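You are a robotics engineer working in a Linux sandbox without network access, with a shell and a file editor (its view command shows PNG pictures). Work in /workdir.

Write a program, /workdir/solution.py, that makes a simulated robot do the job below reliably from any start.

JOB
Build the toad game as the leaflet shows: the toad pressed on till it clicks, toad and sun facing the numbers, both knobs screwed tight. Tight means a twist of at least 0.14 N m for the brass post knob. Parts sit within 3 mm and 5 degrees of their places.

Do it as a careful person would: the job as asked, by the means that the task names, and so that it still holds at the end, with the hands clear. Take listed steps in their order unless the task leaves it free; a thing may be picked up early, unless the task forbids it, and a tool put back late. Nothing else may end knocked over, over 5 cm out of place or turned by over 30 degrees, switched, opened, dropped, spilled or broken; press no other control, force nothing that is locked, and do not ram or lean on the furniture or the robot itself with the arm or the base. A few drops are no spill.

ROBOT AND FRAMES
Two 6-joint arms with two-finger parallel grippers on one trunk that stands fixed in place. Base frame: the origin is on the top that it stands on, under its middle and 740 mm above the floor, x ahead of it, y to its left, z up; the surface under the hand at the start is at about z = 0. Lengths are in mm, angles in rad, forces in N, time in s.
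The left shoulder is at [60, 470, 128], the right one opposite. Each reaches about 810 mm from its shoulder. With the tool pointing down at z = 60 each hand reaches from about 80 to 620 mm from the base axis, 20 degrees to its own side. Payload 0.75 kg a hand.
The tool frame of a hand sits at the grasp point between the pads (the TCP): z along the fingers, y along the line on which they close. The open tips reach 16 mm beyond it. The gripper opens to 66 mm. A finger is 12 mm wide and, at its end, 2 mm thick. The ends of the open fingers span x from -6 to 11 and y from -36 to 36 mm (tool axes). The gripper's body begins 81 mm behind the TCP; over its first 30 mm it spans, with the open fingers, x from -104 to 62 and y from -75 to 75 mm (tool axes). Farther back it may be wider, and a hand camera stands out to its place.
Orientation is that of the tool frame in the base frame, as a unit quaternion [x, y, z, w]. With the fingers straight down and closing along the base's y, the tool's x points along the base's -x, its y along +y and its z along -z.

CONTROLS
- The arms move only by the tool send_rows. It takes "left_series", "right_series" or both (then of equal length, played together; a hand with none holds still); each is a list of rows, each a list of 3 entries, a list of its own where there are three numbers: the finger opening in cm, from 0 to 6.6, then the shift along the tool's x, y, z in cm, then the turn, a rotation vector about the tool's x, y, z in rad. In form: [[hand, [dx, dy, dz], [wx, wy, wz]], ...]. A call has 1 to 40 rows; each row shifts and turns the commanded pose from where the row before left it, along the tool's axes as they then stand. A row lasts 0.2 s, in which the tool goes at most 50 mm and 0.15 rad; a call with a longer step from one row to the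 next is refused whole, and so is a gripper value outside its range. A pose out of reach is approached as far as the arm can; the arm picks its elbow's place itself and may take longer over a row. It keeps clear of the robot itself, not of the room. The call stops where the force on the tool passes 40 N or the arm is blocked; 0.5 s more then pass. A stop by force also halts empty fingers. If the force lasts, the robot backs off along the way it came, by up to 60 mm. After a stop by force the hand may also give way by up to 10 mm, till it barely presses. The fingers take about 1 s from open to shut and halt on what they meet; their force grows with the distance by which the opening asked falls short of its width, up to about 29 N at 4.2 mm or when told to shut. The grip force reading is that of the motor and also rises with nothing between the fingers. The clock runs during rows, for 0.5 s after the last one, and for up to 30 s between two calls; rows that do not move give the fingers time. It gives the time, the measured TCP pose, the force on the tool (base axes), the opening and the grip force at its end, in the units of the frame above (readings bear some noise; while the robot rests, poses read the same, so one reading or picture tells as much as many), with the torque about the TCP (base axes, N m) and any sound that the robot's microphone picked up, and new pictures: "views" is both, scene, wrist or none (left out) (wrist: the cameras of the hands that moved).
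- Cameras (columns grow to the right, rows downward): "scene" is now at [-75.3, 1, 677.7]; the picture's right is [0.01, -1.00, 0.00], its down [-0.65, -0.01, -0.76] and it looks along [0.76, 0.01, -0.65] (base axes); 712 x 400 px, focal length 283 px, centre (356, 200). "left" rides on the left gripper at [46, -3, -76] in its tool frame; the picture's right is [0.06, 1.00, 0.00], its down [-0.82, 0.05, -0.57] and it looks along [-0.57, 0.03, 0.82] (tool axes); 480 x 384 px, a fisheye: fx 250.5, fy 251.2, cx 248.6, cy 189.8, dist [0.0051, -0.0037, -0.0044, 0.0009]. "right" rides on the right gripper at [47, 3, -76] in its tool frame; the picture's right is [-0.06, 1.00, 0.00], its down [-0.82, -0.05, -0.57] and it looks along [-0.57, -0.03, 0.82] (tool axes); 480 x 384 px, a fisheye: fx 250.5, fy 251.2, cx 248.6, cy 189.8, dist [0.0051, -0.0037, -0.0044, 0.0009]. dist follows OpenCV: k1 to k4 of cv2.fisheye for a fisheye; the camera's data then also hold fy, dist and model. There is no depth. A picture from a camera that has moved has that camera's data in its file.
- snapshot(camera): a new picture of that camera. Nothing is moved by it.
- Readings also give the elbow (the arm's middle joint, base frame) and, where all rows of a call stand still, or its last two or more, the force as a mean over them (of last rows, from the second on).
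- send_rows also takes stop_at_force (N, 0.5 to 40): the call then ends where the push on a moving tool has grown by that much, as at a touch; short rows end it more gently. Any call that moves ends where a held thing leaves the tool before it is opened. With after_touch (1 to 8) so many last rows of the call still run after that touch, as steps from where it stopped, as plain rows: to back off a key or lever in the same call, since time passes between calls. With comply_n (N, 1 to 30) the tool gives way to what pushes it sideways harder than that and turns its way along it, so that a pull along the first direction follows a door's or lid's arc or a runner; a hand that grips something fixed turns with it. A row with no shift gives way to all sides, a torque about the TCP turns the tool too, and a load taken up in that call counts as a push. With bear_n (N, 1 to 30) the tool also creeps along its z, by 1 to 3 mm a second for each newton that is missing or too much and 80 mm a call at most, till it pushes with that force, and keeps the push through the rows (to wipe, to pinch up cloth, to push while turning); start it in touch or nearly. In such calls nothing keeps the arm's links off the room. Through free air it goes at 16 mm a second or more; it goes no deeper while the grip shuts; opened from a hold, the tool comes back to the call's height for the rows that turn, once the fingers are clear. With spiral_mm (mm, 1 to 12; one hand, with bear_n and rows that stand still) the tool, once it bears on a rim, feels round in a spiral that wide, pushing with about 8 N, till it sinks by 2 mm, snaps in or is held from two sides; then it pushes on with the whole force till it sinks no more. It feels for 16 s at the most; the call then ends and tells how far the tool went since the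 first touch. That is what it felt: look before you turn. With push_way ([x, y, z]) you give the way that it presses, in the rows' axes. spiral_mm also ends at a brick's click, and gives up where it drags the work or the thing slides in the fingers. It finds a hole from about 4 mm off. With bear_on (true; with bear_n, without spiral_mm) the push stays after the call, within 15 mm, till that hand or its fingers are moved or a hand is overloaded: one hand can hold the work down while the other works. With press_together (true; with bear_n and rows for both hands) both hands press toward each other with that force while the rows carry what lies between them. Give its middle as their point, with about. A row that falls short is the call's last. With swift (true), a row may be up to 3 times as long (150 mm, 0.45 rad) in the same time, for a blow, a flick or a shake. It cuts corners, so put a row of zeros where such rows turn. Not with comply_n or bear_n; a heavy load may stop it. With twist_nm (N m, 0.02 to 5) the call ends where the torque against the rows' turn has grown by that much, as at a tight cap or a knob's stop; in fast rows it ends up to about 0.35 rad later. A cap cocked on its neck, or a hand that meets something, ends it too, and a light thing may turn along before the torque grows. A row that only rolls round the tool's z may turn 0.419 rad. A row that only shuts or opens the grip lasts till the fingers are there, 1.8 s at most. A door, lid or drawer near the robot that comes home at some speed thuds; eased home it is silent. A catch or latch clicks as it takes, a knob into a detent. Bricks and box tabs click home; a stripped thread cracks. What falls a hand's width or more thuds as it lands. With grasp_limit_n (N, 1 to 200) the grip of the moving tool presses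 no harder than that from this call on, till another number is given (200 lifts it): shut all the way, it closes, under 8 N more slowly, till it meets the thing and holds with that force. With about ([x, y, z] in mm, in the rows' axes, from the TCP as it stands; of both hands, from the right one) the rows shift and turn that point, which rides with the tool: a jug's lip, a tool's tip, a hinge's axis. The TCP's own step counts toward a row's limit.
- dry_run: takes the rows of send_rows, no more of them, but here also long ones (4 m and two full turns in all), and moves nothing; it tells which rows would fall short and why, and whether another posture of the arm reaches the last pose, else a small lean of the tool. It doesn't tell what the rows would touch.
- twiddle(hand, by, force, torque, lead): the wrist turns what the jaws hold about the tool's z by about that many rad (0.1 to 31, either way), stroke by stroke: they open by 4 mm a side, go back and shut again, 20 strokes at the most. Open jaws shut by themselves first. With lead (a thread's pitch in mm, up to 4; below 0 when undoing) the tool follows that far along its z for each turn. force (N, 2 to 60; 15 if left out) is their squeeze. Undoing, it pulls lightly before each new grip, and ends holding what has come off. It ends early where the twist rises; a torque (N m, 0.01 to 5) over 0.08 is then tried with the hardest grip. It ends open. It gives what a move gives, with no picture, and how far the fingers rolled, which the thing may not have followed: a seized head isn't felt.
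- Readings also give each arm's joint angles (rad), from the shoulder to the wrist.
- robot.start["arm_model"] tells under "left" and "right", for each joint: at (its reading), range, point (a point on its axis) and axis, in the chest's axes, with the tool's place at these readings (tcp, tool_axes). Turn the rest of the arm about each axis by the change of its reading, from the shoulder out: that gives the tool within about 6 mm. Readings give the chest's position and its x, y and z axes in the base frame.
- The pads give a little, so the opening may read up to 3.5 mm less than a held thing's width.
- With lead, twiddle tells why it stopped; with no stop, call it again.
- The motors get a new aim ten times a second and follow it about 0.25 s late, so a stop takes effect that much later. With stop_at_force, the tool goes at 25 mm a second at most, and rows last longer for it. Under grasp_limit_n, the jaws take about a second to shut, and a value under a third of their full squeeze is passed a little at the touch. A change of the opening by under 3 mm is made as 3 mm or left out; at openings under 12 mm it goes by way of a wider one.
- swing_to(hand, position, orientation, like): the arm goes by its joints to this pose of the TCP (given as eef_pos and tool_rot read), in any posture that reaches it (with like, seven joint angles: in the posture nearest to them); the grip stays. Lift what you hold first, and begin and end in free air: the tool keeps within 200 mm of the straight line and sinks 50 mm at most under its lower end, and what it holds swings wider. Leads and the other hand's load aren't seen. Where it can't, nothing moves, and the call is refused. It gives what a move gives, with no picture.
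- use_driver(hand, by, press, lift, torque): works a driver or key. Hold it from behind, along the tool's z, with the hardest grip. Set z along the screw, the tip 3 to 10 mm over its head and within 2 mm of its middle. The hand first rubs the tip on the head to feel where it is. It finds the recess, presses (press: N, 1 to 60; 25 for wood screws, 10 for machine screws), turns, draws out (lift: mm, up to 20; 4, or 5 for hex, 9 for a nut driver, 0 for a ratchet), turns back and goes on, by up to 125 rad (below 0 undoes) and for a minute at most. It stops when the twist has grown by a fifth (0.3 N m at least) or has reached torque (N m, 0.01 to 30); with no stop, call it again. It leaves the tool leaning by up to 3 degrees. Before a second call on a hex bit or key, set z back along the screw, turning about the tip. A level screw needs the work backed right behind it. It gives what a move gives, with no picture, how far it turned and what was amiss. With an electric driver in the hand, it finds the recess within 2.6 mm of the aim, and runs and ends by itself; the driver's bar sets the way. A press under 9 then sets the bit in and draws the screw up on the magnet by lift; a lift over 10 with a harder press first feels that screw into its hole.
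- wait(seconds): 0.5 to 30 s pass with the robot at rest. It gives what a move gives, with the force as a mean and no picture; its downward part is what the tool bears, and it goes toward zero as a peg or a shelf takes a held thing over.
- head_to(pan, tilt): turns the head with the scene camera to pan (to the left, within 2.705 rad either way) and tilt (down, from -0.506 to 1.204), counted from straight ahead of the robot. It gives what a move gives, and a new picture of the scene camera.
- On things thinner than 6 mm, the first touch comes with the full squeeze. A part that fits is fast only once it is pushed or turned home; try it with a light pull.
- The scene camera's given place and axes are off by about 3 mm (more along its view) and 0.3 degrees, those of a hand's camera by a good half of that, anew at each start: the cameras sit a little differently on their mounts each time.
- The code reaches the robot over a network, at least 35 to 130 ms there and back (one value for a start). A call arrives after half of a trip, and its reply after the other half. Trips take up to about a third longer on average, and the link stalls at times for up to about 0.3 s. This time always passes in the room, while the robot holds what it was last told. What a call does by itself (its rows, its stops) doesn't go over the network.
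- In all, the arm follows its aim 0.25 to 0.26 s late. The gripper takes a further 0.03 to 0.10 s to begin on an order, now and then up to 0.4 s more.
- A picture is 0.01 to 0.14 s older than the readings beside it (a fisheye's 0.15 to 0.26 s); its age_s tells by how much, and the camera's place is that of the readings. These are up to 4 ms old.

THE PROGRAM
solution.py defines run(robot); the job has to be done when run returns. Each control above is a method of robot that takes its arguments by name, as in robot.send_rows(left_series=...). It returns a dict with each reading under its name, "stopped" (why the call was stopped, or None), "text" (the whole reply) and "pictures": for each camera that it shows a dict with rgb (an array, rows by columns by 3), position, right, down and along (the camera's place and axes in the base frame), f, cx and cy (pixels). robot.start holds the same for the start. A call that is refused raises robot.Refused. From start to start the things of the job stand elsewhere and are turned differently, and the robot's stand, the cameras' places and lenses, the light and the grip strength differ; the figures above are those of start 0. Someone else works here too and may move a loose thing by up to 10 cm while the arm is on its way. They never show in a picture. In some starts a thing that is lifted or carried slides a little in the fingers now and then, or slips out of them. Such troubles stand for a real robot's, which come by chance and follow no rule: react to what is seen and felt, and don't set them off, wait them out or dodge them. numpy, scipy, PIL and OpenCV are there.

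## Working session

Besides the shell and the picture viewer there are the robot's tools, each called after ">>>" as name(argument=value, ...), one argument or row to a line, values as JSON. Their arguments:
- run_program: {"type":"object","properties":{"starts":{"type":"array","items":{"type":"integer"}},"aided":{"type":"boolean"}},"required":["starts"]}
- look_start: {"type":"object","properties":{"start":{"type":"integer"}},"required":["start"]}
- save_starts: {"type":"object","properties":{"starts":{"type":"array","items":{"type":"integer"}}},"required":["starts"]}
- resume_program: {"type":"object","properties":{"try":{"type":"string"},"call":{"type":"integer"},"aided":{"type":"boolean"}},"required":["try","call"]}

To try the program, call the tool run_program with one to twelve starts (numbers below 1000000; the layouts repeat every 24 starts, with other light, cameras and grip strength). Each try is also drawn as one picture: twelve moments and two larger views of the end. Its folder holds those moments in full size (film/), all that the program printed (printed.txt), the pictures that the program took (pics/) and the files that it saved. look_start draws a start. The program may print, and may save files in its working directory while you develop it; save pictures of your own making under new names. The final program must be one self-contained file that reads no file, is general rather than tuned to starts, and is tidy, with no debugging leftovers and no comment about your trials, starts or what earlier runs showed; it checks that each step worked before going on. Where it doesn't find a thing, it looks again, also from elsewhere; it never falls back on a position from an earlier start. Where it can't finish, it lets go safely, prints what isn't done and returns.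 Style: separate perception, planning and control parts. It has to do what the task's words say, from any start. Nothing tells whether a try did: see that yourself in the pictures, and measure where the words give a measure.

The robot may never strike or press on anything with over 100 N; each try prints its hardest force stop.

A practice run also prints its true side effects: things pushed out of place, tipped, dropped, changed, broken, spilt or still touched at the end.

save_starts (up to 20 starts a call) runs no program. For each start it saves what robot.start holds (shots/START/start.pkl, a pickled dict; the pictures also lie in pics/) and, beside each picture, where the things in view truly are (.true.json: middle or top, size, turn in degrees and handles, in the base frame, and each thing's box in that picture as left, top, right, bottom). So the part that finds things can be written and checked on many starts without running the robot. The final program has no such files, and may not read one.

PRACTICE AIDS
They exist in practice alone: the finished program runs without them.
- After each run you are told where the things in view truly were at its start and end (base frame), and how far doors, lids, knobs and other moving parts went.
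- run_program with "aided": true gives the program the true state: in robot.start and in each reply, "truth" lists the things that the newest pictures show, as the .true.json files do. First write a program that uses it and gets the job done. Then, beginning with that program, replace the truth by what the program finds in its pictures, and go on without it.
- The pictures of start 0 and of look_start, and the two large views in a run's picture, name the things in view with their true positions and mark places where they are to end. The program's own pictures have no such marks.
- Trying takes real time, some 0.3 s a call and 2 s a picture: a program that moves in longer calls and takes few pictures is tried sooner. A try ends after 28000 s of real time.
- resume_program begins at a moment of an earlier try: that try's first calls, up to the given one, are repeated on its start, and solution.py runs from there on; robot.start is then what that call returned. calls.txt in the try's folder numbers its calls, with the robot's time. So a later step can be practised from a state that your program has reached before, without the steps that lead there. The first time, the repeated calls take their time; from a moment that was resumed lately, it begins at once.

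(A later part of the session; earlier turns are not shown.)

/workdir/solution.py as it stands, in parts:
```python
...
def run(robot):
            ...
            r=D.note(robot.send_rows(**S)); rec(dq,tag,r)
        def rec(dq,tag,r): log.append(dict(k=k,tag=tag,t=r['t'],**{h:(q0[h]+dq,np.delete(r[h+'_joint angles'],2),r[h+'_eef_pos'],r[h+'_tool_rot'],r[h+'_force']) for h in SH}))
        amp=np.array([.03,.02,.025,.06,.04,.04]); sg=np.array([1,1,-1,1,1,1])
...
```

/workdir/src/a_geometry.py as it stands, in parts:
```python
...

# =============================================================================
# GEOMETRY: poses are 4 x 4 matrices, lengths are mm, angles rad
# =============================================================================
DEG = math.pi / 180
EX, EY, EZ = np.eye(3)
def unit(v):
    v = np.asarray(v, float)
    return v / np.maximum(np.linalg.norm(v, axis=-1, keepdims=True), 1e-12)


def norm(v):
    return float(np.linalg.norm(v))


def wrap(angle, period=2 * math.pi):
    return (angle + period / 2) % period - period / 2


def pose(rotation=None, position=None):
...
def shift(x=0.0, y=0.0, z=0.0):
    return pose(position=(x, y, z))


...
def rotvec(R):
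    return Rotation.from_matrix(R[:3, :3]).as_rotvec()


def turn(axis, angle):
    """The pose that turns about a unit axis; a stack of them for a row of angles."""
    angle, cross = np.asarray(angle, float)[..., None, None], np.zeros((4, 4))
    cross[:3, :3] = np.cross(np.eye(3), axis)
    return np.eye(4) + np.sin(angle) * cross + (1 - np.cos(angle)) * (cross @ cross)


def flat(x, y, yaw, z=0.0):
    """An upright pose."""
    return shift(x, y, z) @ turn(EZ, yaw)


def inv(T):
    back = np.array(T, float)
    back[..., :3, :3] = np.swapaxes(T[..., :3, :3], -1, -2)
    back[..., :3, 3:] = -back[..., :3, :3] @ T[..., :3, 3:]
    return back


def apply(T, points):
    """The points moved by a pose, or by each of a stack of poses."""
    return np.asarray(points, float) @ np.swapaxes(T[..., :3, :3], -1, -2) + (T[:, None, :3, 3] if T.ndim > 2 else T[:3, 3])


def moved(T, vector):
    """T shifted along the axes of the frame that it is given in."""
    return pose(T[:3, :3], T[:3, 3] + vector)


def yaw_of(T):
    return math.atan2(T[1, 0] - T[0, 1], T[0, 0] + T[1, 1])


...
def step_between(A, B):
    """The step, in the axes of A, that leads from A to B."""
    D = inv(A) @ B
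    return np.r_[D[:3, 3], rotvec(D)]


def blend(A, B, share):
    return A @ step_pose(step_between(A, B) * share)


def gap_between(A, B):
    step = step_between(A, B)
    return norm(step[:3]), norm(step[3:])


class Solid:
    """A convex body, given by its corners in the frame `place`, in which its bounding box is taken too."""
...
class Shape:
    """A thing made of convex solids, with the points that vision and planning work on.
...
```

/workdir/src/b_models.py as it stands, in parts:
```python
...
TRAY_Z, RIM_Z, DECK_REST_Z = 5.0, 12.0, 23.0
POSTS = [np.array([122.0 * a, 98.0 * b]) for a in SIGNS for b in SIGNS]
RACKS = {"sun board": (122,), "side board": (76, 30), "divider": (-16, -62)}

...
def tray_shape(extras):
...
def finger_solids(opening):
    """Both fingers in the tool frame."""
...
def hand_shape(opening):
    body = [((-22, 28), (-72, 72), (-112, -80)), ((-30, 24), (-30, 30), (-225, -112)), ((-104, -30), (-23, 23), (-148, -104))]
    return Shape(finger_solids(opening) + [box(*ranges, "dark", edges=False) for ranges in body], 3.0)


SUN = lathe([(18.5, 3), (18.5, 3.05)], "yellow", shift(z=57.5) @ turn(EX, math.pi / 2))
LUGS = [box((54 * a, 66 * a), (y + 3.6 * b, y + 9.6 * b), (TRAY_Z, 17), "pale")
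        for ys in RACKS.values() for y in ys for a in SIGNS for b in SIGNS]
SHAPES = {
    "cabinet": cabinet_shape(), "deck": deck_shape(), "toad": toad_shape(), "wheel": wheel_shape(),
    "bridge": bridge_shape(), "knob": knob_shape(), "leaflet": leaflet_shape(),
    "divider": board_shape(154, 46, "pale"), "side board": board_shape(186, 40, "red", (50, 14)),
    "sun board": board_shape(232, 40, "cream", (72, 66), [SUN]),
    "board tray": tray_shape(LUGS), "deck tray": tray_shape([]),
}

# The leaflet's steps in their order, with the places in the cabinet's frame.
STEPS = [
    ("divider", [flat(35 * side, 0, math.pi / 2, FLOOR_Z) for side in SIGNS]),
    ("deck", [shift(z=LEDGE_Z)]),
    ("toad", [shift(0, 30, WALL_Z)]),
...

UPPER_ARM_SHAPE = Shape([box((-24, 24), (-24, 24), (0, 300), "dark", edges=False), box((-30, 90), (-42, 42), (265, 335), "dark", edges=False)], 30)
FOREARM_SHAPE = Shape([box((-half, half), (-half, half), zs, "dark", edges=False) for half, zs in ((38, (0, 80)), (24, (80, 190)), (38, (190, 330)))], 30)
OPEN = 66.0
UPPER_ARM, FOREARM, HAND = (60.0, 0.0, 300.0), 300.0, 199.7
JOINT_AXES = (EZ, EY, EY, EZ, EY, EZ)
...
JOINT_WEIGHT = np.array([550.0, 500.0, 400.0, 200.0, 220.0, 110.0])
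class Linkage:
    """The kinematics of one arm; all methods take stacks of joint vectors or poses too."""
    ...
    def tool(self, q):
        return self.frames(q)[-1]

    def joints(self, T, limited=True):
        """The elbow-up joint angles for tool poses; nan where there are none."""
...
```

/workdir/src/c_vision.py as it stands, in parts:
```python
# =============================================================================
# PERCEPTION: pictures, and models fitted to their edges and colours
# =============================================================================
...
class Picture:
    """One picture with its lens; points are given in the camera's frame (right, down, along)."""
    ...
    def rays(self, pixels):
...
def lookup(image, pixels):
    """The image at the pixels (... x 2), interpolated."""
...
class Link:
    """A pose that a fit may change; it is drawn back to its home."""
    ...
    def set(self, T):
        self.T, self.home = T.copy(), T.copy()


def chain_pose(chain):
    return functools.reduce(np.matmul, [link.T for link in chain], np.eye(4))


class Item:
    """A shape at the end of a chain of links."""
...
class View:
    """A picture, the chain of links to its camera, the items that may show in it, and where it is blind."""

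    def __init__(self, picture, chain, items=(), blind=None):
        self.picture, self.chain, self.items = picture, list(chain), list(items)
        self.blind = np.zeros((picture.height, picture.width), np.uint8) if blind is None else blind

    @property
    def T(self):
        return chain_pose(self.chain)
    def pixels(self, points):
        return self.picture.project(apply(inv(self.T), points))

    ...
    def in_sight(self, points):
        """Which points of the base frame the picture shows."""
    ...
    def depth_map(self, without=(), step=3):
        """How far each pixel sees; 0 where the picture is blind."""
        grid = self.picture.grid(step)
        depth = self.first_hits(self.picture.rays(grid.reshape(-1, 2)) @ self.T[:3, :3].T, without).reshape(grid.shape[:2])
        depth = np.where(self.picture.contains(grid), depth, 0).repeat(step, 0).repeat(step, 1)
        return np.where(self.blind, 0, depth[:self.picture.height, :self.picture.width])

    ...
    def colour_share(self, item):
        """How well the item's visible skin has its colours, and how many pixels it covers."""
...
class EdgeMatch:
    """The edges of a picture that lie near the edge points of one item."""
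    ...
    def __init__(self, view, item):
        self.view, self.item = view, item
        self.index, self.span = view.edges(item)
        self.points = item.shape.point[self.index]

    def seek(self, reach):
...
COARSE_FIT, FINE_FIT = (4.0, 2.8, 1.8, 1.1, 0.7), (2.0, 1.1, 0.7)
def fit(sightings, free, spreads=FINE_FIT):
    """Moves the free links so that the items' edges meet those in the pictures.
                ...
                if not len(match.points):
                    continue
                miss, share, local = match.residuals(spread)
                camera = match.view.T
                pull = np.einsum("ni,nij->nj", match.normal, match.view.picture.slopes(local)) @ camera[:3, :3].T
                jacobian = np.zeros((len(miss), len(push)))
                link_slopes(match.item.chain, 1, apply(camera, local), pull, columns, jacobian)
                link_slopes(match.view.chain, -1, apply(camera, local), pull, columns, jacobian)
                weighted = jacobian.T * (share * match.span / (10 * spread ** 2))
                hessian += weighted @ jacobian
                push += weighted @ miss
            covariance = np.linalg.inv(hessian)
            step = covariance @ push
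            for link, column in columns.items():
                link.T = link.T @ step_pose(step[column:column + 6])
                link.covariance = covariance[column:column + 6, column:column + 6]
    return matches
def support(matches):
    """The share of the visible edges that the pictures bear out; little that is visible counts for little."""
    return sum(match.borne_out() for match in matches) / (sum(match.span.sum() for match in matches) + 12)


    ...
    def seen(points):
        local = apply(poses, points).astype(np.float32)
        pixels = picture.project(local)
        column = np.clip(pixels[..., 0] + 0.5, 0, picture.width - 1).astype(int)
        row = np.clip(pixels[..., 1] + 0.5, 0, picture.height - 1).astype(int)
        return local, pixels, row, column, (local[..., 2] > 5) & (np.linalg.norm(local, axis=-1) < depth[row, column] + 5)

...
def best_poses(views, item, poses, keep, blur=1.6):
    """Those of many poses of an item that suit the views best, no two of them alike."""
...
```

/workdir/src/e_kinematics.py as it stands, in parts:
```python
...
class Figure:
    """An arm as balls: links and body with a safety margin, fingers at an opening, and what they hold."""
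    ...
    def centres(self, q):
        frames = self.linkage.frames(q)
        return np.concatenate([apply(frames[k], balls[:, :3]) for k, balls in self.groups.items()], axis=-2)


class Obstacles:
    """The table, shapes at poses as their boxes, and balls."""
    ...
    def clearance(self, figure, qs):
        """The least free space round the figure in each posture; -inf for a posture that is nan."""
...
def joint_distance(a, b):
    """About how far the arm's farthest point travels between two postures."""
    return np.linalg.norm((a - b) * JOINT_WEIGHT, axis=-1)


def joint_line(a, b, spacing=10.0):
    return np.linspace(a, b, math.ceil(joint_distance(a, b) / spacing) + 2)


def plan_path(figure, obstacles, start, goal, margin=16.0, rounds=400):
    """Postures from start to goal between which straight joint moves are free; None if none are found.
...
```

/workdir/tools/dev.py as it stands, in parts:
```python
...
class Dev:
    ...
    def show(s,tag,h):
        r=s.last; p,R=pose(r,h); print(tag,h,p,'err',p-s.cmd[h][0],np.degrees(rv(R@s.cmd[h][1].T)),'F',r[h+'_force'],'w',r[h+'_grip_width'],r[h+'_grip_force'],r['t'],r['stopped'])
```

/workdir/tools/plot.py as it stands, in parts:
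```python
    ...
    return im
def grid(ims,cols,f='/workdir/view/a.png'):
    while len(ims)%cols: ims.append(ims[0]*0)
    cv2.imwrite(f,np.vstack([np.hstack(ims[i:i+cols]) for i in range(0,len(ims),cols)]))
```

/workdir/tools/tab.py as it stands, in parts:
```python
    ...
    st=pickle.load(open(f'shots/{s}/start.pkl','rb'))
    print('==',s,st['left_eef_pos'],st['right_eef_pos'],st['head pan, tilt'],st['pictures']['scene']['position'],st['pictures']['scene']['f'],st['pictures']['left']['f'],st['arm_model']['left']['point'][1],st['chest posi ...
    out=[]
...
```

```bash
cd /workdir; python3 - <<'E'
exec(open('tools/mv.py').read())
import sys; sys.path.insert(0,'tools'); import kin
for r in ('009_start22','009_start3'):
  L=pickle.load(open(f'runs/{r}/servo.pkl','rb'))
  for h in ('left',):
    K=Linkage(kin.SH[h])
    for e in L:
        if e['tag'] in('step','wait','dither'):
            qc,qr,p,qt,F=e[h]; q=K.joints(pose(Rotation.from_quat(qt).as_matrix(),p),False)
            print(r,h,e['k'],e['tag'],round(e['t'],1),(q-qc)*1000,p,F)
E
```

```text
009_start22 left 0 step 22.8 [-3.62  0.84 18.51 -5.4  -5.81 -5.22] [419.8, 286.3, 223.9] [-6.6, 2.7, -3.5]
009_start22 left 0 wait 23.9 [-2.63  2.7  16.66 -6.28 -3.2  -4.22] [419.7, 286.1, 223.7] [-5.9, 2.5, -3.3]
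009_start22 left 0 wait 25.5 [-3.28  3.06 15.53 -4.5  -3.27 -4.75] [419.9, 285.9, 223.9] [-4.7, 2.6, -2.5]
009_start22 left 0 wait 28.1 [-2.29  4.17 13.67 -4.46 -2.56 -3.73] [420.0, 285.4, 224.0] [-4.9, 3.0, -2.1]
009_start22 left 0 wait 32.6 [-1.96  5.63 10.99 -4.44 -1.36 -3.34] [420.3, 285.1, 224.2] [-3.8, 1.7, -1.4]
009_start22 left 0 wait 41.2 [-1.28  6.95  8.84 -4.45 -0.51 -4.63] [420.5, 284.7, 224.3] [-2.4, 0.2, -0.9]
009_start22 left 0 dither 59.3 [ 2.59 18.14 11.3   2.55 -4.68  1.3 ] [428.6, 298.9, 220.4] [6.7, -3.0, 2.1]
009_start22 left 0 dither 62.9 [ 0.08 17.6   7.11 -3.75  2.63  1.64] [433.3, 303.2, 224.2] [1.3, -0.3, -1.0]
009_start22 left 1 step 85.9 [ 1.85  3.99 17.93 -5.68 -3.25 -4.89] [452.4, 86.8, 215.8] [-6.3, 6.8, -3.4]
009_start22 left 1 wait 87.0 [ 1.84  2.42 20.58 -4.93 -5.23 -0.37] [452.2, 86.8, 215.8] [-4.9, 7.1, -2.4]
009_start22 left 1 wait 88.6 [ 2.1   3.18 19.3  -4.97 -4.66 -0.27] [452.2, 86.6, 215.8] [-4.7, 5.4, -1.8]
009_start22 left 1 wait 91.2 [ 2.36  3.95 18.02 -5.02 -4.09 -0.17] [452.2, 86.4, 215.8] [-4.1, 5.0, -2.3]
009_start22 left 1 wait 95.8 [ 2.46  6.21 14.75 -3.51 -1.83 -0.5 ] [452.1, 86.0, 215.5] [-2.7, 4.2, -1.0]
009_start22 left 1 wait 104.3 [ 3.13  7.13 14.55 -3.69 -2.34  0.34] [452.0, 85.6, 215.1] [-1.6, 2.6, -0.4]
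009_start22 left 1 dither 122.6 [ 0.63 21.03  9.18  2.76  5.79 -0.68] [466.0, 89.9, 217.5] [-2.8, 4.3, -4.4]
009_start22 left 1 dither 126.2 [-1.71 21.02 17.9   3.43 -5.81 -0.19] [461.5, 96.0, 210.9] [1.4, -0.7, -1.3]
009_start3 left 0 step 24.0 [-2.27  4.25 12.3  -3.61  0.56 -5.56] [419.6, 285.4, 224.4] [-6.3, 3.0, -3.4]
009_start3 left 0 wait 25.1 [-2.62  6.   10.26 -1.74 -0.01 -3.8 ] [420.1, 284.9, 224.3] [-5.4, 2.6, -3.0]
009_start3 left 0 wait 26.7 [-1.71  7.44  7.9  -3.58  1.74 -4.94] [420.3, 284.8, 224.4] [-4.7, 2.2, -1.4]
009_start3 left 0 wait 29.3 [-2.27  7.49  7.53 -1.76  1.25 -5.39] [420.4, 284.6, 224.5] [-3.1, 1.4, -1.7]
009_start3 left 0 wait 33.9 [-1.83  8.62  5.63 -1.74  2.   -4.92] [420.6, 284.3, 224.6] [-3.3, 2.0, -1.3]
009_start3 left 0 wait 42.5 [-0.64  9.08  4.99 -1.68  2.12 -3.71] [420.5, 283.8, 224.6] [-2.6, 1.0, -1.0]
009_start3 left 0 dither 60.4 [-1.43 18.17  8.66  2.32  2.33 -2.81] [428.5, 300.8, 221.2] [-0.6, 0.0, -0.9]
009_start3 left 0 dither 64.0 [ 0.48 16.39  6.72 -2.77  1.59  2.08] [433.3, 302.8, 224.8] [1.6, -0.3, 1.1]
009_start3 left 1 step 87.8 [ 0.56  7.35 10.13 -3.2   1.27 -1.3 ] [452.9, 86.6, 216.3] [-6.4, 6.8, -4.2]
009_start3 left 1 wait 88.9 [ 0.18  7.63  9.2  -0.31  1.56 -1.72] [452.7, 86.3, 216.3] [-5.4, 6.8, -3.4]
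009_start3 left 1 wait 90.5 [ 0.31  8.01  8.55 -0.33  1.85 -1.67] [452.7, 86.2, 216.3] [-5.9, 6.1, -2.9]
009_start3 left 1 wait 93.1 [ 0.29  8.8   6.89 -0.31  2.69 -1.94] [452.8, 86.1, 216.4] [-3.7, 5.1, -2.3]
009_start3 left 1 wait 97.7 [ 0.65 10.67  3.73 -0.36  4.02 -1.95] [452.9, 85.7, 216.4] [-3.7, 4.6, -1.6]
009_start3 left 1 wait 106.3 [ 0.39 10.39  7.78  1.11  1.6  -1.29] [452.7, 85.7, 215.2] [-0.5, 0.3, 0.8]
009_start3 left 1 dither 124.2 [ 0.67 23.31  9.37  1.33  4.9  -0.12] [466.4, 89.8, 216.3] [-1.5, 2.7, -2.2]
009_start3 left 1 dither 127.9 [-2.15 24.9   1.48  2.26  4.98 -2.35] [462.3, 95.9, 214.0] [1.5, -1.6, -0.8]
```

```bash
cd /workdir; python3 - <<'E'
import re
p='src/a_geometry.py'; s=open(p).read()
s=s.replace('''def flat(x, y, yaw, z=0.0):''','''def slide(axis, distance):
    """The pose that shifts along an axis; a stack of them for a row of distances."""
    return np.eye(4) + np.asarray(distance, float)[..., None, None] * (pose(position=axis) - np.eye(4))


def combos(*factors):
    """All products of one pose from each factor, which is a pose or a stack of them."""
    poses = np.eye(4)[None]
    for factor in factors:
        poses = (poses[:, None] @ np.reshape(factor, (1, -1, 4, 4))).reshape(-1, 4, 4)
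    return poses


def span(low, high, step):
    return np.arange(low, high + step / 100, step)


def turns(axis, step_deg, low_deg=0, high_deg=359):
    return turn(axis, span(low_deg, high_deg, step_deg) * DEG)


def flat(x, y, yaw, z=0.0):''')
s=s.replace('''    return pose(T[:3, :3], T[:3, 3] + vector)
''','''    return pose(position=vector) @ T
''')
open(p,'w').write(s)
E
cat > src/d_scene.py <<'E'
# How far a fit may move a thing: mm along and degrees about its own axes.
FLAT = ((30, 30, 0.02), (0.01, 0.01, 15))
SETTLED = ((2.5, 2.5, 0.02), (0.01, 0.01, 1.5))
TUMBLED = (8, 10)
FURNITURE = ("cabinet", "board tray", "deck tray")


class Thing:
    """A thing of the job; its link leads from what carries it: the base, another thing or a hand."""

    def __init__(self, kind, T=np.eye(4), carrier=None):
        self.kind, self.shape = kind, SHAPES[kind]
        self.link, self.carrier, self.looseness = Link(T), carrier, SETTLED

    @property
    def chain(self):
        return ([] if self.carrier is None else self.carrier.chain) + [self.link]

    @property
    def T(self):
        return chain_pose(self.chain)

    @property
    def middle(self):
        return apply(self.T, self.shape.centre)

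    @property
    def free(self):
        return {self.link: self.looseness, **({} if self.carrier is None else self.carrier.free)}

    def put(self, T):
        self.link.set(inv(chain_pose(self.chain[:-1])) @ T)

    def pass_to(self, carrier, looseness):
        T, self.carrier, self.looseness = self.T, carrier, looseness
        self.put(T)


def grid_poses(xs, ys, step):
    return combos(slide(EX, span(*xs, step)), slide(EY, span(*ys, step)))


class Scene:
    """What is known of the things on the table."""

    def __init__(self):
        self.things = []

    def all(self, *kinds):
        return [thing for thing in self.things if thing.kind in kinds]

    def one(self, kind):
        return self.all(kind)[0]

    def balance(self, view):
        """Takes the colour of the bare table as the picture's white, if enough of it shows."""
        points = grid_poses((100, 690), (-560, 560), 16)[:, :3, 3] + 0.5 * EZ
        colours = lookup(view.picture.rgb, view.pixels(points[view.in_sight(points)])).astype(float) + 2
        red, blue = np.log(colours[:, 0] / colours[:, 1]), np.log(colours[:, 2] / colours[:, 1])
        colours = colours[(np.abs(red - 0.11) < 0.14) & (np.abs(blue + 0.22) < 0.14) & (colours[:, 1] > 80)]
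        if len(colours) >= 25:
            view.picture.white = np.median(colours / colours[:, 1:2], axis=0) * np.percentile(colours[:, 1], 60)

    @staticmethod
    def evidence(views, thing):
        """How well the views bear out a thing's pose: the shares of its edges and of its colours."""
        matches = [EdgeMatch(view, thing) for view in views]
        for match in matches:
            match.seek(2)
        shares, areas = np.transpose([view.colour_share(thing) for view in views])
        plain = thing.kind in ("bridge", "leaflet", "board tray", "deck tray")
        return support(matches), 1.0 if plain else shares @ areas / (areas.sum() + 5)

    def locate(self, thing, views, poses, looseness=FLAT, keep=4):
        """Puts a thing at the best of many poses (base frame), fitted to the views; returns the evidence for it."""
        for view in views:
            view.items += [] if thing in view.items else [thing]
        trials = []
        for T in best_poses(views, thing, poses, keep):
            thing.put(T)
            fit([(view, thing) for view in views], {thing.link: looseness}, COARSE_FIT[1:])
            trials.append((self.evidence(views, thing), thing.T))
        evidence, T = max(trials, key=lambda trial: trial[0][0] + 0.6 * trial[0][1])
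        thing.put(T)
        return evidence

    def find_large_things(self, view):
        """Finds the cabinet, the deck, the trays and the leaflet in a view of the whole table."""
        def find(kind, *factors):
            thing = Thing(kind)
            edges, colours = self.locate(thing, [view], combos(*factors), keep=6)
            if edges < 0.55 or colours < 0.35:
                raise Trouble(f"the {kind} was not found")
            self.things.append(thing)
            return thing

        self.things = []
        find("cabinet", grid_poses((380, 640), (-160, 160), 9), turns(EZ, 5))
        deck = find("deck", grid_poses((360, 600), (-450, -150), 8), turns(EZ, 5), shift(z=DECK_REST_Z))
        tray = find("deck tray", deck.T, grid_poses((-12, 12), (-68, -32), 4), turns(EZ, 2, -6, 6), shift(z=-DECK_REST_Z))
        deck.pass_to(tray, SETTLED)
        find("leaflet", grid_poses((130, 260), (-220, 220), 7), turns(EZ, 3, 60, 120))
        tray = find("full board tray", grid_poses((420, 600), (180, 440), 7), turns(EZ, 4, 40, 140))
        tray.kind, tray.shape = "board tray", SHAPES["board tray"]
        boards = [Thing(kind, shift(0, y, TRAY_Z), tray) for kind, ys in RACKS.items() for y in ys]
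        self.things += boards
        view.items += boards

    @staticmethod
    def orient(view, landmark, link, reach_deg):
        """Turns a link of the view's camera, which may be off by some degrees, till a landmark fits."""
        camera, start, trials = view.T, link.T, []
        pan, roll = span(-reach_deg, reach_deg, 0.6) * DEG, span(-reach_deg, reach_deg, 1.5) * DEG
        poses = combos(camera, turn(EX, pan), turn(EY, pan), turn(EZ, roll), inv(camera) @ landmark.T)
        before = chain_pose(view.chain[:view.chain.index(link)])
        for T in best_poses([view], landmark, poses, keep=4, blur=2.2):
            link.T = inv(before) @ landmark.T @ inv(T) @ before @ start
            trials.append((support(fit([(view, landmark)], {link: (15, reach_deg)}, COARSE_FIT)), link.T))
            link.T = start
        quality, link.T = max(trials, key=lambda trial: trial[0])
        return quality

    def sightings(self, views, reach=520):
        """The pairs of a view and a thing that lies near enough before its camera."""
        pairs = []
        for view in views:
            for thing in self.things:
                local = apply(inv(view.T), thing.middle)
                near = view.picture.lens is None or norm(local) < min(reach, 9 * thing.shape.radius)
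                if thing in view.items and thing.kind != "leaflet" and near and local[2] > -thing.shape.radius:
                    pairs.append((view, thing))
        return pairs

    def refine(self, views, spreads=FINE_FIT, loose=()):
        """Fits the cameras and the things in sight to the views; `loose` frees more links, or frees them more."""
        sightings, free = self.sightings(views), {}
        for owner in [*views, *(thing for _, thing in sightings)]:
            free.update(owner.free)
        matches = fit(sightings, {**free, **dict(loose)}, spreads)
        for _, thing in sightings:
            thing.link.set(thing.link.T)
        return matches
E
python3 - <<'E'
p='/workdir/src/b_models.py'; s=open(p).read()
s=s.replace('''    "board tray": tray_shape(LUGS), "deck tray": tray_shape([]),
}
''','''    "board tray": tray_shape(LUGS), "deck tray": tray_shape([]),
}
SHAPES["full board tray"] = tray_shape([Solid(SHAPES[kind].corners, SHAPES[kind].solids[0].colour, shift(0, y, TRAY_Z), edges=False)
                                        for kind, ys in RACKS.items() for y in ys][:0] + [
    Solid(solid.corners, solid.colour, shift(0, y, TRAY_Z)) for kind, ys in RACKS.items() for y in ys
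    for solid in SHAPES[kind].solids if solid is not SUN])
''')
s=s.replace('''tray_shape([Solid(SHAPES[kind].corners, SHAPES[kind].solids[0].colour, shift(0, y, TRAY_Z), edges=False)
                                        for kind, ys in RACKS.items() for y in ys][:0] + [
    Solid(solid.corners, solid.colour, shift(0, y, TRAY_Z)) for kind, ys in RACKS.items() for y in ys
    for solid in SHAPES[kind].solids if solid is not SUN])''','''tray_shape([Solid(solid.corners, solid.colour, shift(0, y, TRAY_Z)) for kind, ys in RACKS.items()
                                        for y in ys for solid in SHAPES[kind].solids if solid is not SUN])''')
open(p,'w').write(s)
p='/workdir/src/c_vision.py'; s=open(p).read()
s=s.replace('''    def __init__(self, picture, chain, items=(), blind=None):
        self.picture, self.chain, self.items = picture, list(chain), list(items)
''','''    def __init__(self, picture, chain, items=(), blind=None, free=()):
        self.picture, self.chain, self.items, self.free = picture, list(chain), list(items), dict(free)
''')
s=s.replace('''    """A picture, the chain of links to its camera, the items that may show in it, and where it is blind."""''','''    """A picture, the links to its camera, the items that may show in it, where it is blind, and its loose links."""''')
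s=s.replace("self.span","self.extent").replace("match.span","match.extent")
open(p,'w').write(s)
p='/workdir/src/a_geometry.py'; s=open(p).read()
s=s.replace('''# =============================================================================
# GEOMETRY''','''
class Trouble(Exception):
    """Something did not work as planned."""


# =============================================================================
# GEOMETRY''')
open(p,'w').write(s)
E
cat > src/f_planner.py <<'E'
def edge_information(view, item):
    """What a view would tell of an item's pose: 6 x 6, for shifts and for turns times its radius."""
    index, extent = view.edges(item)
    shape = item.shape
    sight = shape.point[index] - apply(inv(item.T), view.T[:3, 3])
    across = unit(np.cross(shape.direction[index], sight))
    rows = np.c_[across, np.cross(shape.point[index] - shape.centre, across) / shape.radius]
    rows *= view.picture.focal[0] / np.linalg.norm(sight, axis=1)[:, None]
    return rows.T @ (rows * extent[:, None]) / 10


class Planner:
    """Chooses postures, paths and grasps for the arms among the things of the scene."""
    GAZE = 17 * DEG

    def __init__(self, scene, arms):
        self.scene, self.arms = scene, arms

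    def other(self, arm):
        return self.arms[arm is self.arms[0]]

    def obstacles(self, arm=None, without=()):
        """What stands on the table; with an arm, also the other arm and its load."""
        placed = [(thing.shape, thing.T) for thing in self.scene.things if thing.carrier not in self.arms and thing not in without]
        if arm is None:
            return Obstacles(placed)
        other = self.other(arm)
        figure = other.figure(without)
        return Obstacles(placed, np.c_[figure.centres(other.posture), figure.radii])

    def path(self, arm, goal):
        figure, obstacles = arm.figure(), self.obstacles(arm)
        return plan_path(figure, obstacles, arm.posture, goal) if obstacles.clearance(figure, goal)[0] > -2 else None

    def gazes(self, arm, target, distances, lowest_deg=25):
        """Postures, clear of everything, in which the hand's camera has a point in the open part of its picture."""
        cameras = combos(pose(position=target), turns(EZ, 24), turns(EY, 13, 90 + lowest_deg, 180), turns(EZ, 30),
                         slide(-EZ, distances), turn(EX, -self.GAZE))
        postures = arm.linkage.joints(cameras @ inv(arm.mount.T))
        postures = postures[np.isfinite(postures).all(1)]
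        postures = postures[np.random.default_rng(0).permutation(len(postures))[:500]]
        return postures[self.obstacles(arm).clearance(arm.figure(), postures) > 22]

    def viewpoint(self, arm, things, distances, unlike=(), known=0.0, tries=30):
        """The posture from which the arm's camera tells most of some things, with a bonus for differing from others."""
        postures = self.gazes(arm, np.mean([thing.middle for thing in things], axis=0), distances)
        if not len(postures):
            return None
        costs = joint_distance(postures, arm.posture) / 500
        if len(unlike):
            costs = -np.min([np.linalg.norm(postures - q, axis=1) for q in unlike], axis=0) * 3
        order = np.argsort(costs[:4 * tries])[:tries]
        items = self.scene.things + self.other(arm).items()

        def gain(posture):
            view = View(arm.picture, [Link(arm.linkage.tool(posture)), arm.mount], items, arm.blind())
            return np.mean([np.linalg.slogdet(np.eye(6) + known + edge_information(view, thing))[1] for thing in things]) / 2

        return postures[max(order, key=lambda k: gain(postures[k]) - costs[k])]
E
cat > src/g_station.py <<'E'
# =============================================================================
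# CONTROL: the arms and cameras
# =============================================================================
class Arm:
    """One arm: its readings, what is believed of its true pose, and what it holds.

    The true pose follows from the read joint angles, their constant errors, and a drift that holds
    near the posture in which it was last seen. Postures are true joint angles.
    """
    SAG = 1e-3 * np.array([0, 19, 8, 0, 1, 0])
    FRICTION = 1e-3 * np.array([3.0, 13, 9, 4.2, 4.5, 3.5])
    DRIFT_MM, DRIFT_DEG, DRIFT_REACH = 2.0, 0.5, 350.0

    def __init__(self, side, start):
        self.side = side
        self.linkage = Linkage(np.add(start["chest position"], start["arm_model"][side]["point"][1]))
        self.errors = [Link(np.eye(4)) for _ in JOINT_AXES]
        self.picture, self.commanded, self.adrift = Picture(start["pictures"][side]), self.reported(start), True
        self.nominal_mount = inv(self.commanded) @ self.picture.reported
        self.mount, self.drift = Link(self.nominal_mount), Link(np.eye(4))
        self.lags = np.array([self.SAG + self.FRICTION, self.SAG - self.FRICTION])
        self.read, self.anchor = np.zeros(6), (np.zeros(6), np.eye(4))
        self.asked, self.load, self._blinds = OPEN, None, {}
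        self.note(start)

    def reported(self, reply):
        return pose(Rotation.from_quat(reply[self.side + "_tool_rot"]).as_matrix(), reply[self.side + "_eef_pos"])

    def note(self, reply):
        self.opening, self.force = reply[self.side + "_grip_width"], np.array(reply[self.side + "_force"])
        self.note_pose(self.reported(reply))

    def note_pose(self, T):
        read = self.linkage.joints(T, limited=False)
        if joint_distance(read, self.read) < 0.15:
            return
        if self.drift.covariance.any():
            self.anchor = (self.posture, self.drift.T)
        self.read = read
        self.drift = Link(self.drift_at(self.posture))
        joints = [Link(length @ turn(axis, angle)) for length, axis, angle in zip(self.linkage.lengths, JOINT_AXES, self.linkage.signs * read)]
        self.chain = [*itertools.chain(*zip(joints, self.errors)), Link(shift(z=HAND)), self.drift]

    @property
    def offsets(self):
        return self.linkage.signs * [rotvec(link.T) @ axis for link, axis in zip(self.errors, JOINT_AXES)]

    @property
    def posture(self):
        return self.read + self.offsets

    @property
    def T(self):
        return chain_pose(self.chain)

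    def _kept(self, posture):
        return math.exp(-(joint_distance(posture, self.anchor[0]) / self.DRIFT_REACH) ** 2)

    def drift_at(self, posture):
        if self.drift.covariance.any():
            self.anchor = (self.posture, self.drift.T)
        return blend(np.eye(4), self.anchor[1], self._kept(posture))

    @property
    def free(self):
        doubt = math.sqrt(1 - 0.85 * self._kept(self.posture) ** 2) if not self.drift.covariance.any() else 1.0
        return {self.drift: (self.DRIFT_MM * doubt, self.DRIFT_DEG * doubt)}

    def posture_for(self, T):
        """The posture that brings the tool truly to a pose."""
        rough = self.linkage.joints(T, limited=False)
        return self.linkage.joints(T @ inv(self.drift_at(rough)), limited=False)

    def figure(self, without=()):
        opening = max(self.opening, self.asked)
        if self.load is None or self.load in without:
            return Figure(self.linkage, opening)
        return Figure(self.linkage, opening, self.load.shape, self.load.link.T)

    def items(self):
        hand = hand_shape(2 * round(self.opening / 2))
        return [Item(UPPER_ARM_SHAPE, self.chain[:4]), Item(FOREARM_SHAPE, self.chain[:6]), Item(hand, self.chain)]

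    def blind(self):
        """Where the fingers stand in the picture of the hand's camera."""
        key = round(self.opening)
        if key not in self._blinds:
            fingers = Item(Shape(finger_solids(key), 8.0), [])
            depth = View(self.picture, [self.mount], [fingers]).depth_map(step=2)
            self._blinds[key] = cv2.dilate(np.isfinite(depth).astype(np.uint8), np.ones((9, 9), np.uint8))
        return self._blinds[key]

    def commands(self, postures):
        """The poses to command so that the joints, which lag by their friction, pass through these postures."""
        lag = self.read - self.linkage.joints(self.commanded, limited=False)
        rest, self.ways, course = self.read, np.zeros(6), []
        for goal in postures - self.offsets:
            moving = np.abs(goal - rest) * JOINT_WEIGHT > 0.15
            self.ways = np.where(moving, np.sign(goal - rest), self.ways)
            lag = np.where(moving, np.where(goal > rest, self.lags[1], self.lags[0]), lag)
            rest = np.where(moving, goal, rest)
            course.append(rest - lag)
        return self.linkage.tool(np.array(course))

    def learn(self, goal):
        """Corrects the joints' lags by how far a free move has missed its goal."""
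        miss = np.clip(self.posture - goal, -0.012, 0.012)
        self.lags += 0.5 * miss * np.array([self.ways < 0, self.ways > 0])


def eased(effort):
    """The shares of a move that are done after each row, for a move that would take so many rows at full pace."""
    count = max(1, math.floor(effort))
    while True:
        k = np.arange(count)
        speeds = np.minimum(1, np.minimum(k + 1, count - k) / 3)
        if speeds.sum() >= effort:
            return np.cumsum(speeds) / speeds.sum()
        count += 1


class Station:
    """The robot: it plays motions and takes views."""
    MM_PER_RAD = 290.0

    def __init__(self, robot, scene):
        self.robot, self.scene = robot, scene
        self.arms = [Arm(side, robot.start) for side in ("left", "right")]
        self.head, self.whites = Link(np.eye(4)), {}

    def note(self, reply):
        self.reply = reply
        for arm in self.arms:
            arm.note(reply)
        return reply

    def look(self, arm=None):
        """A view through a hand's camera, or through the scene camera."""
        camera = "scene" if arm is None else arm.side
        picture = Picture(self.robot.snapshot(camera=camera)["pictures"][camera])
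        others = [item for other in self.arms if other is not arm for item in other.items()]
        if arm is None:
            view = View(picture, [Link(picture.reported), Link(self.head.T)], self.scene.things + others)
            view.free = {view.chain[1]: (1.0, 0.1)}
        else:
            arm.note_pose(picture.reported @ inv(arm.nominal_mount))
            view = View(picture, arm.chain + [arm.mount], self.scene.things + others, arm.blind(), arm.free)
        picture.white = self.whites.get(camera, picture.white)
        self.scene.balance(view)
        self.whites[camera] = picture.white
        return view

    def turn_head(self, pan, tilt):
        self.note(self.robot.head_to(pan=pan, tilt=tilt))

    def play(self, courses, **options):
        """Commands the arms through poses, one a row; returns why they stopped short, if they did."""
        series = {}
        for arm, course in courses.items():
            steps = [step_between(A, B) for A, B in zip([arm.commanded, *course], course)]
            series[arm] = np.array(steps)
        excess = np.max([np.maximum(np.linalg.norm(steps[:, :3], axis=1) / 49, np.linalg.norm(steps[:, 3:], axis=1) / 0.147)
                         for steps in series.values()], axis=0)
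        for arm, course in courses.items():
            poses = [blend(A, B, share) for A, B, parts in zip([arm.commanded, *course], course, np.floor(excess).astype(int) + 1)
                     for share in np.arange(parts + 1)[1:] / parts]
            series[arm] = [step_between(A, B) for A, B in zip([arm.commanded, *poses], poses)]
        for first in range(0, len(poses), 40):
            rows = {arm.side + "_series": [[arm.asked / 10, (step[:3] / 10).tolist(), step[3:].tolist()] for step in steps[first:first + 40]]
                    for arm, steps in series.items()}
            reply = self.note(self.robot.send_rows(**rows, **options))
            if reply["stopped"]:
                for arm in courses:
                    arm.commanded, arm.adrift = arm.reported(reply), True
                return reply["stopped"]
        for arm, course in courses.items():
            arm.commanded = course[-1]
        return None

    def recentre(self, arm):
        """Makes the commanded pose known again; the hand has to be in free air."""
        goal = arm.read - arm.SAG
        T = arm.linkage.tool(goal)
        self.note(self.robot.swing_to(hand=arm.side, position=T[:3, 3].tolist(), like=np.insert(goal, 2, 0).tolist(),
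                                      orientation=Rotation.from_matrix(T[:3, :3]).as_quat().tolist()))
        arm.commanded, arm.adrift = T, False

    def follow(self, paths, pace=32.0, free=True, **options):
        """Moves the arms along closely spaced postures, at a pace in mm a row; returns why they stopped short."""
        efforts = []
        for arm, path in paths.items():
            tools = arm.linkage.tool(path)
            angles = Rotation.from_matrix((inv(tools[:-1]) @ tools[1:])[:, :3, :3]).magnitude()
            efforts += [np.linalg.norm(np.diff(tools[:, :3, 3], axis=0), axis=1), angles * self.MM_PER_RAD]
        marks = np.r_[0, np.cumsum(np.max(efforts, axis=0) + 1e-6)] / pace
        times = eased(marks[-1]) * marks[-1]
        courses = {arm: arm.commands(np.array([np.interp(times, marks, joint) for joint in path.T]).T) for arm, path in paths.items()}
        stopped = self.play(courses, **options)
        for arm, path in paths.items() if free and not stopped else ():
            arm.learn(path[-1])
        return stopped

    def line(self, arm, T):
        """Postures along which the tool goes straight from where it is to a pose."""
        distance, angle = gap_between(arm.T, T)
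        start, goal = arm.linkage.tool(arm.posture), arm.linkage.tool(arm.posture_for(T))
        shares = np.linspace(0, 1, 2 + int(max(distance, angle * self.MM_PER_RAD) / 5))
        return arm.linkage.joints(np.array([blend(start, goal, share) for share in shares]), limited=False)

    def set_fingers(self, arm, opening):
        arm.asked = opening
        self.play({arm: [arm.commanded]})
E
cat > src/h_job.py <<'E'
# =============================================================================
# CONTROL: skills
# =============================================================================
class Skills:
    """Moves that join planning, motion and looking."""
    HEAD_TILT = 0.93

    def __init__(self, robot):
        self.scene = Scene()
        self.station = Station(robot, self.scene)
        self.arms = self.station.arms
        self.planner = Planner(self.scene, self.arms)

    def travel(self, arm, goal, make_room=True):
        """Takes an arm to a posture by a free path; the other arm is parked if it is in the way."""
        if arm.adrift:
            self.station.recentre(arm)
        path = self.planner.path(arm, goal)
        if path is None and make_room:
            self.park(self.planner.other(arm))
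            path = self.planner.path(arm, goal)
        if path is None:
            raise Trouble(f"the {arm.side} arm finds no free path")
        if self.station.follow({arm: np.vstack([joint_line(a, b) for a, b in zip(path, path[1:])])}):
            raise Trouble(f"the {arm.side} arm was stopped on its way")

    def park(self, arm):
        rest = shift(300, arm.linkage.shoulder[1], 240) @ turn(EY, math.pi)
        self.travel(arm, arm.linkage.joints(rest), make_room=False)

    def calibrate(self, overview):
        """Finds the errors of the joint readings and of the cameras' places from views of the large things."""
        views = [overview]
        loose = {thing.link: FLAT for thing in self.scene.all(*FURNITURE)}
        loose[overview.chain[1]] = (4.0, 0.4)
        for arm, tray in zip(self.arms, self.scene.all("board tray") + self.scene.all("deck")):
            loose.update({link: (1e-3, 3 * axis + 1e-4) for link, axis in zip(arm.errors, JOINT_AXES)})
            loose[arm.mount] = (1.8, 0.2)
            visited = []
            for landmark in 3 * self.scene.all("cabinet") + [tray]:
                visited.append(self.planner.viewpoint(arm, [landmark], (260, 330), visited, tries=12))
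                self.travel(arm, visited[-1])
                view = self.station.look(arm)
                view.free = {arm.drift: (arm.DRIFT_MM, arm.DRIFT_DEG)}
                arm.drift.set(np.eye(4))
                quality = self.scene.orient(view, landmark, arm.drift, 8 if len(visited) < 3 else 4)
                if quality > 0.5:
                    views.append(view)
                    self.scene.refine([view], FINE_FIT[1:], {link: loose[link] for link in arm.errors})
                    self.scene.refine(views, FINE_FIT[1:], loose)
        self.station.head.set(overview.chain[1].T)
        return views

    def survey(self):
        self.station.turn_head(0.0, self.HEAD_TILT)
        view = self.station.look()
        self.scene.find_large_things(view)
        return self.calibrate(view)


def run(robot):
    Skills(robot).survey()
E
cat > tools/build.py <<'E'
import sys,glob
src='\n\n'.join(open(f).read().strip('\n')+'\n' for f in sorted(glob.glob('/workdir/src/*.py')))
if len(sys.argv)>1:
    src+='\n\n'+open('/workdir/tools/hook.py').read()+'\n\n'+open('/workdir/tools/%s.py'%sys.argv[1]).read()
open('/workdir/solution.py','w').write(src); compile(src,'solution.py','exec'); print(src.count('\n'),'lines')
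E
cat > tools/hook.py <<'E'
# ---- development hooks
import pickle,time,sys,io,os,glob,json,traceback
np.set_printoptions(suppress=True,precision=2,linewidth=200)
G=globals(); DEV=dict(robot=None,calls=0,t=0.0,t0=time.time(),n=0,truth={},log=None)
def log(*a):
    if DEV['log'] is None: DEV['log']=open('log.txt','a') if DEV['robot'] is not None else sys.stdout
    print('[%d %.0f %.0f]'%(DEV['calls'],DEV['t'],time.time()-DEV['t0']),*a,file=DEV['log'],flush=True)
class Pk(pickle.Pickler):
    def persistent_id(s,o):
        if isinstance(o,type) and G.get(o.__name__) is o and o.__module__==Scene.__module__: return ('g',o.__name__)
        if isinstance(o,Shape):
            for k,v in SHAPES.items():
                if v is o: return ('s',k)
            if o is UPPER_ARM_SHAPE: return ('g','UPPER_ARM_SHAPE')
            if o is FOREARM_SHAPE: return ('g','FOREARM_SHAPE')
            if len(o.solids)==9: return ('h',int(round(2*np.abs(o.solids[0].corners[:,1]).min())))
        if isinstance(o,Proxy): return ('r',)
class Upk(pickle.Unpickler):
    def persistent_load(s,p):
        return G[p[1]] if p[0]=='g' else SHAPES[p[1]] if p[0]=='s' else hand_shape(p[1]) if p[0]=='h' else DEV['robot']
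def _pic_get(s): d=dict(s.__dict__); d['_maps']={}; d.pop('tone'); return d
def _pic_set(s,d): s.__dict__.update(d); s.tone=cv2.GaussianBlur(np.sqrt(s.rgb.astype(np.float32)/255+0.02),(0,0),0.6)
Picture.__getstate__=_pic_get; Picture.__setstate__=_pic_set
def _view_get(s): d=dict(s.__dict__); d['blind']=(np.packbits(s.blind>0),s.blind.shape); return d
def _view_set(s,d): s.__dict__.update(d); s.blind=np.unpackbits(d['blind'][0])[:np.prod(d['blind'][1])].reshape(d['blind'][1])
View.__getstate__=_view_get; View.__setstate__=_view_set
def _arm_get(s): d=dict(s.__dict__); d['_blinds']={}; return d
Arm.__getstate__=_arm_get
def _st_get(s): d=dict(s.__dict__); d['reply']={k:v for k,v in d.get('reply',{}).items() if k!='pictures'}; return d
Station.__getstate__=_st_get
def dump(name,o):
    with open(name+'.pkl','wb') as f: Pk(f).dump(o)
def load(name):
    with open(name if name.endswith('.pkl') else name+'.pkl','rb') as f: return Upk(f).load()
KN={'toad game cabinet':'cabinet','cream sun board':'sun board','red side board':'side board','pale divider':'divider','green deck':'deck','yellow paddle wheel':'wheel','chrome bridge':'bridge','brass toad':'toad','brass post knob':'knob','toad game leaflet':'leaflet'}
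class Proxy:
    def __init__(s,r): s._r=r; s.start=r.start; s.Refused=r.Refused; DEV['robot']=s; s.last=r.start
    def __getattr__(s,name):
        f=getattr(s._r,name)
        def call(**k):
            DEV['calls']+=1
            r=f(**k); s.last=r
            if 't' in r: DEV['t']=r['t']
            if r.get('truth'): DEV['truth']=r['truth']
            if r.get('stopped') or name in('twiddle',) or any(w in r.get('text','').lower() for w in('sound','click','thud','crack')): log('REPLY',name,r.get('stopped'),'|',[l for l in r['text'].split('\n') if not l.startswith(('left_','right_','chest','head','t:'))])
            return r
        return call
def draw(view,s=2,gamma=0.75,roi=None,items=None,col=(0,255,255),blind=False):
    im=(255*(view.picture.rgb[:,:,::-1]/255.)**gamma).astype(np.uint8)
    if blind: im[view.blind>0,2]+=40
    im=cv2.resize(im,None,fx=s,fy=s,interpolation=cv2.INTER_CUBIC)
    for it in items if items is not None else [i for i in view.items if isinstance(i,Thing)]:
        idx,_=view.edges(it); u=np.round((view.pixels(apply(it.T,it.shape.point[idx]))+0.5)*s-0.5).astype(int)
        u=u[(u[:,0]>=0)&(u[:,1]>=0)&(u[:,0]<im.shape[1]-1)&(u[:,1]<im.shape[0]-1)]
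        for dx in range(1+(s>3)):
            for dy in range(1+(s>3)): im[u[:,1]+dy,u[:,0]+dx]=col
    if roi is not None:
        x,y,w,h=[int(v) for v in roi]; o=np.zeros((h*s,w*s,3),np.uint8); x=max(x,0);y=max(y,0); c=im[y*s:(y+h)*s,x*s:(x+w)*s]; o[:c.shape[0],:c.shape[1]]=c; im=o
    return im
def montage(ims,cols,f='/workdir/view/a.png',labels=None):
    h=max(i.shape[0] for i in ims); w=max(i.shape[1] for i in ims); rows=(len(ims)+cols-1)//cols
    M=np.zeros((rows*h,cols*w,3),np.uint8)
    for k,i in enumerate(ims):
        M[k//cols*h:k//cols*h+i.shape[0],k%cols*w:k%cols*w+i.shape[1]]=i
        if labels: cv2.putText(M,str(labels[k]),(k%cols*w+4,k//cols*h+14),cv2.FONT_HERSHEY_SIMPLEX,0.5,(0,255,0),1)
    cv2.imwrite(f,M)
def P(T): return '(%.1f %.1f %.1f | %.1f %.1f %.1f)'%(*T[:3,3],*Rotation.from_matrix(T[:3,:3]).as_euler('xyz',degrees=True))
def S(step): return '(%.2f %.2f %.2f | %.2f %.2f %.2f)'%(*step[:3],*(step[3:]/DEG))
def wrap_method(cls,name,after=None,before=None):
    f=cls.__dict__[name]; static=isinstance(f,staticmethod); f=f.__func__ if static else f
    def g(*a,**k):
        if before: before(*a,**k)
        r=f(*a,**k)
        if after: after(r,*a,**k)
        return r
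    setattr(cls,name,staticmethod(g) if static else g)
def true_of(thing):
    c=[t for t in DEV['truth'].get('things',[]) if KN.get(t['name'],'tray') in thing.kind] if isinstance(DEV['truth'],dict) else [t for t in DEV['truth'] if KN.get(t['name'],'tray') in thing.kind]
    return min(c,key=lambda t:norm(np.subtract(t['centre'],thing.middle))) if c else None
E
cat > tools/x_survey.py <<'E'
wrap_method(Scene,'orient',lambda r,v,l,link,d:log('orient',l.kind,round(r,2),S(step_between(np.eye(4),link.T))))
wrap_method(Scene,'locate',lambda r,s,th,*a,**k:log('locate',th.kind,np.round(r,2),P(th.T)))
wrap_method(Station,'follow',lambda r,s,paths,*a,**k:[log('follow',arm.side,r,'miss',(arm.posture-p[-1])*1000,S(step_between(arm.linkage.tool(p[-1]),arm.linkage.tool(arm.posture)))) for arm,p in paths.items()])
def run(robot):
    robot=Proxy(robot); J=Skills(robot); views=J.survey()
    for a in J.arms: log(a.side,'offsets',a.offsets/DEG,'mount',S(step_between(a.nominal_mount,a.mount.T)),'lags',a.lags*1000)
    for v in views[1:]: log('drift',S(step_between(np.eye(4),v.chain[-2].T)))
    for t in J.scene.things: log(t.kind,P(t.T))
    log('head',S(step_between(np.eye(4),J.station.head.T)))
    log(robot.last['text'])
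    dump('survey',(J,views))
E
cat > tools/mv.py <<'E'
import glob
for _f in sorted(glob.glob('/workdir/src/*.py'))+['/workdir/tools/hook.py']: exec(compile(open(_f).read(),_f,'exec'))
def tool_of(st,h): return pose(Rotation.from_quat(st[h+'_tool_rot']).as_matrix(),st[h+'_eef_pos'])
def onplane(pic,T,px,axis,val):
    r=pic.rays(px)@T[:3,:3].T; t=(val-T[axis,3])/r[...,axis]; return T[:3,3]+t[...,None]*r
def gridded(pic,s=2,roi=None,gamma=0.5,step=20):
    x0,y0,w,h=roi or (0,0,pic.width,pic.height)
    im=(255*(pic.rgb[y0:y0+h,x0:x0+w,::-1]/255.)**gamma).astype(np.uint8); im=cv2.resize(im,None,fx=s,fy=s,interpolation=cv2.INTER_CUBIC)
    for x in range(-(-x0//step)*step,x0+w,step):
        cv2.putText(im,str(x),(int((x-x0+.5)*s)-10,10),0,0.33,(0,255,255),1)
        for y in range(-(-y0//step)*step,y0+h,step): cv2.circle(im,(int((x-x0+.5)*s),int((y-y0+.5)*s)),1,(0,0,255),-1)
    for y in range(-(-y0//step)*step,y0+h,step): cv2.putText(im,str(y),(0,int((y-y0+.5)*s)+4),0,0.33,(0,255,255),1)
    return im
def rectify(v,T,a,b,axes='xz',at=0.0,s=4,gamma=.7,step=10):
    A,B=np.meshgrid(np.arange(a[0],a[1],1/s),np.arange(b[1],b[0],-1/s)); Q=np.full(A.shape+(3,),float(at)); Q[...,'xyz'.index(axes[0])]=A; Q[...,'xyz'.index(axes[1])]=B
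    im=cv2.remap(v.picture.rgb[:,:,::-1].copy(),v.pixels(apply(T,Q)).astype(np.float32),None,cv2.INTER_CUBIC); im=(255*(im/255.)**gamma).astype(np.uint8)
    for x in range(int(np.ceil(a[0]/step))*step,a[1],step):
        for y in range(int(np.ceil(b[0]/step))*step,b[1],step): cv2.circle(im,(int((x-a[0])*s),int((b[1]-y)*s)),2 if x%(5*step)==0 and y%(5*step)==0 else 1,(255,0,0) if x==0 or y==0 else (0,255,0),-1)
    return im
def zoom(v,thing,size=110,s=3,gamma=.75,lines=True,items=None):
    u=v.pixels(thing.middle if hasattr(thing,'middle') else thing)
    return draw(v,s,gamma,(u[0]-size/2,u[1]-size/2,size,size),(items or [thing]) if lines else [])
def truth_poses(things):
    out=[]
    for t in things:
        k=KN.get(t['name']) or ('board tray' if t['centre'][1]>0 else 'deck tray'); sh=SHAPES[k]; c=t['centre']
        T=flat(c[0],c[1],t['yaw']*DEG,t['foot_top_z'][0])@shift(-sh.centre[0],-sh.centre[1])
        out.append((k,T,t['tilt']))
    return out
def layout(s):
    th={}
    for n in (s%24,s%24+24):
      for f in glob.glob(f'/workdir/shots/{n}/pics/000_*.true.json'):
        for t in json.load(open(f))['things']:
            if not any(k[0]==t['name'] and norm(np.subtract(k[1],t['centre']))<4 for k in th): th[(t['name'],tuple(t['centre']))]=t
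    out=truth_poses(th.values()); ks=[o[0] for o in out]; get=lambda k:[o[1] for o in out if o[0]==k][0]
    if 'board tray' not in ks: out.append(('board tray',get('sun board')@shift(0,-122,-5),0))
    if 'deck tray' not in ks: out.append(('deck tray',get('deck')@shift(0,-50,-23),0))
    if 'leaflet' not in ks: out.append(('leaflet',flat(200,0,90*DEG),0))
    return out
class Fake:
    Refused=Exception
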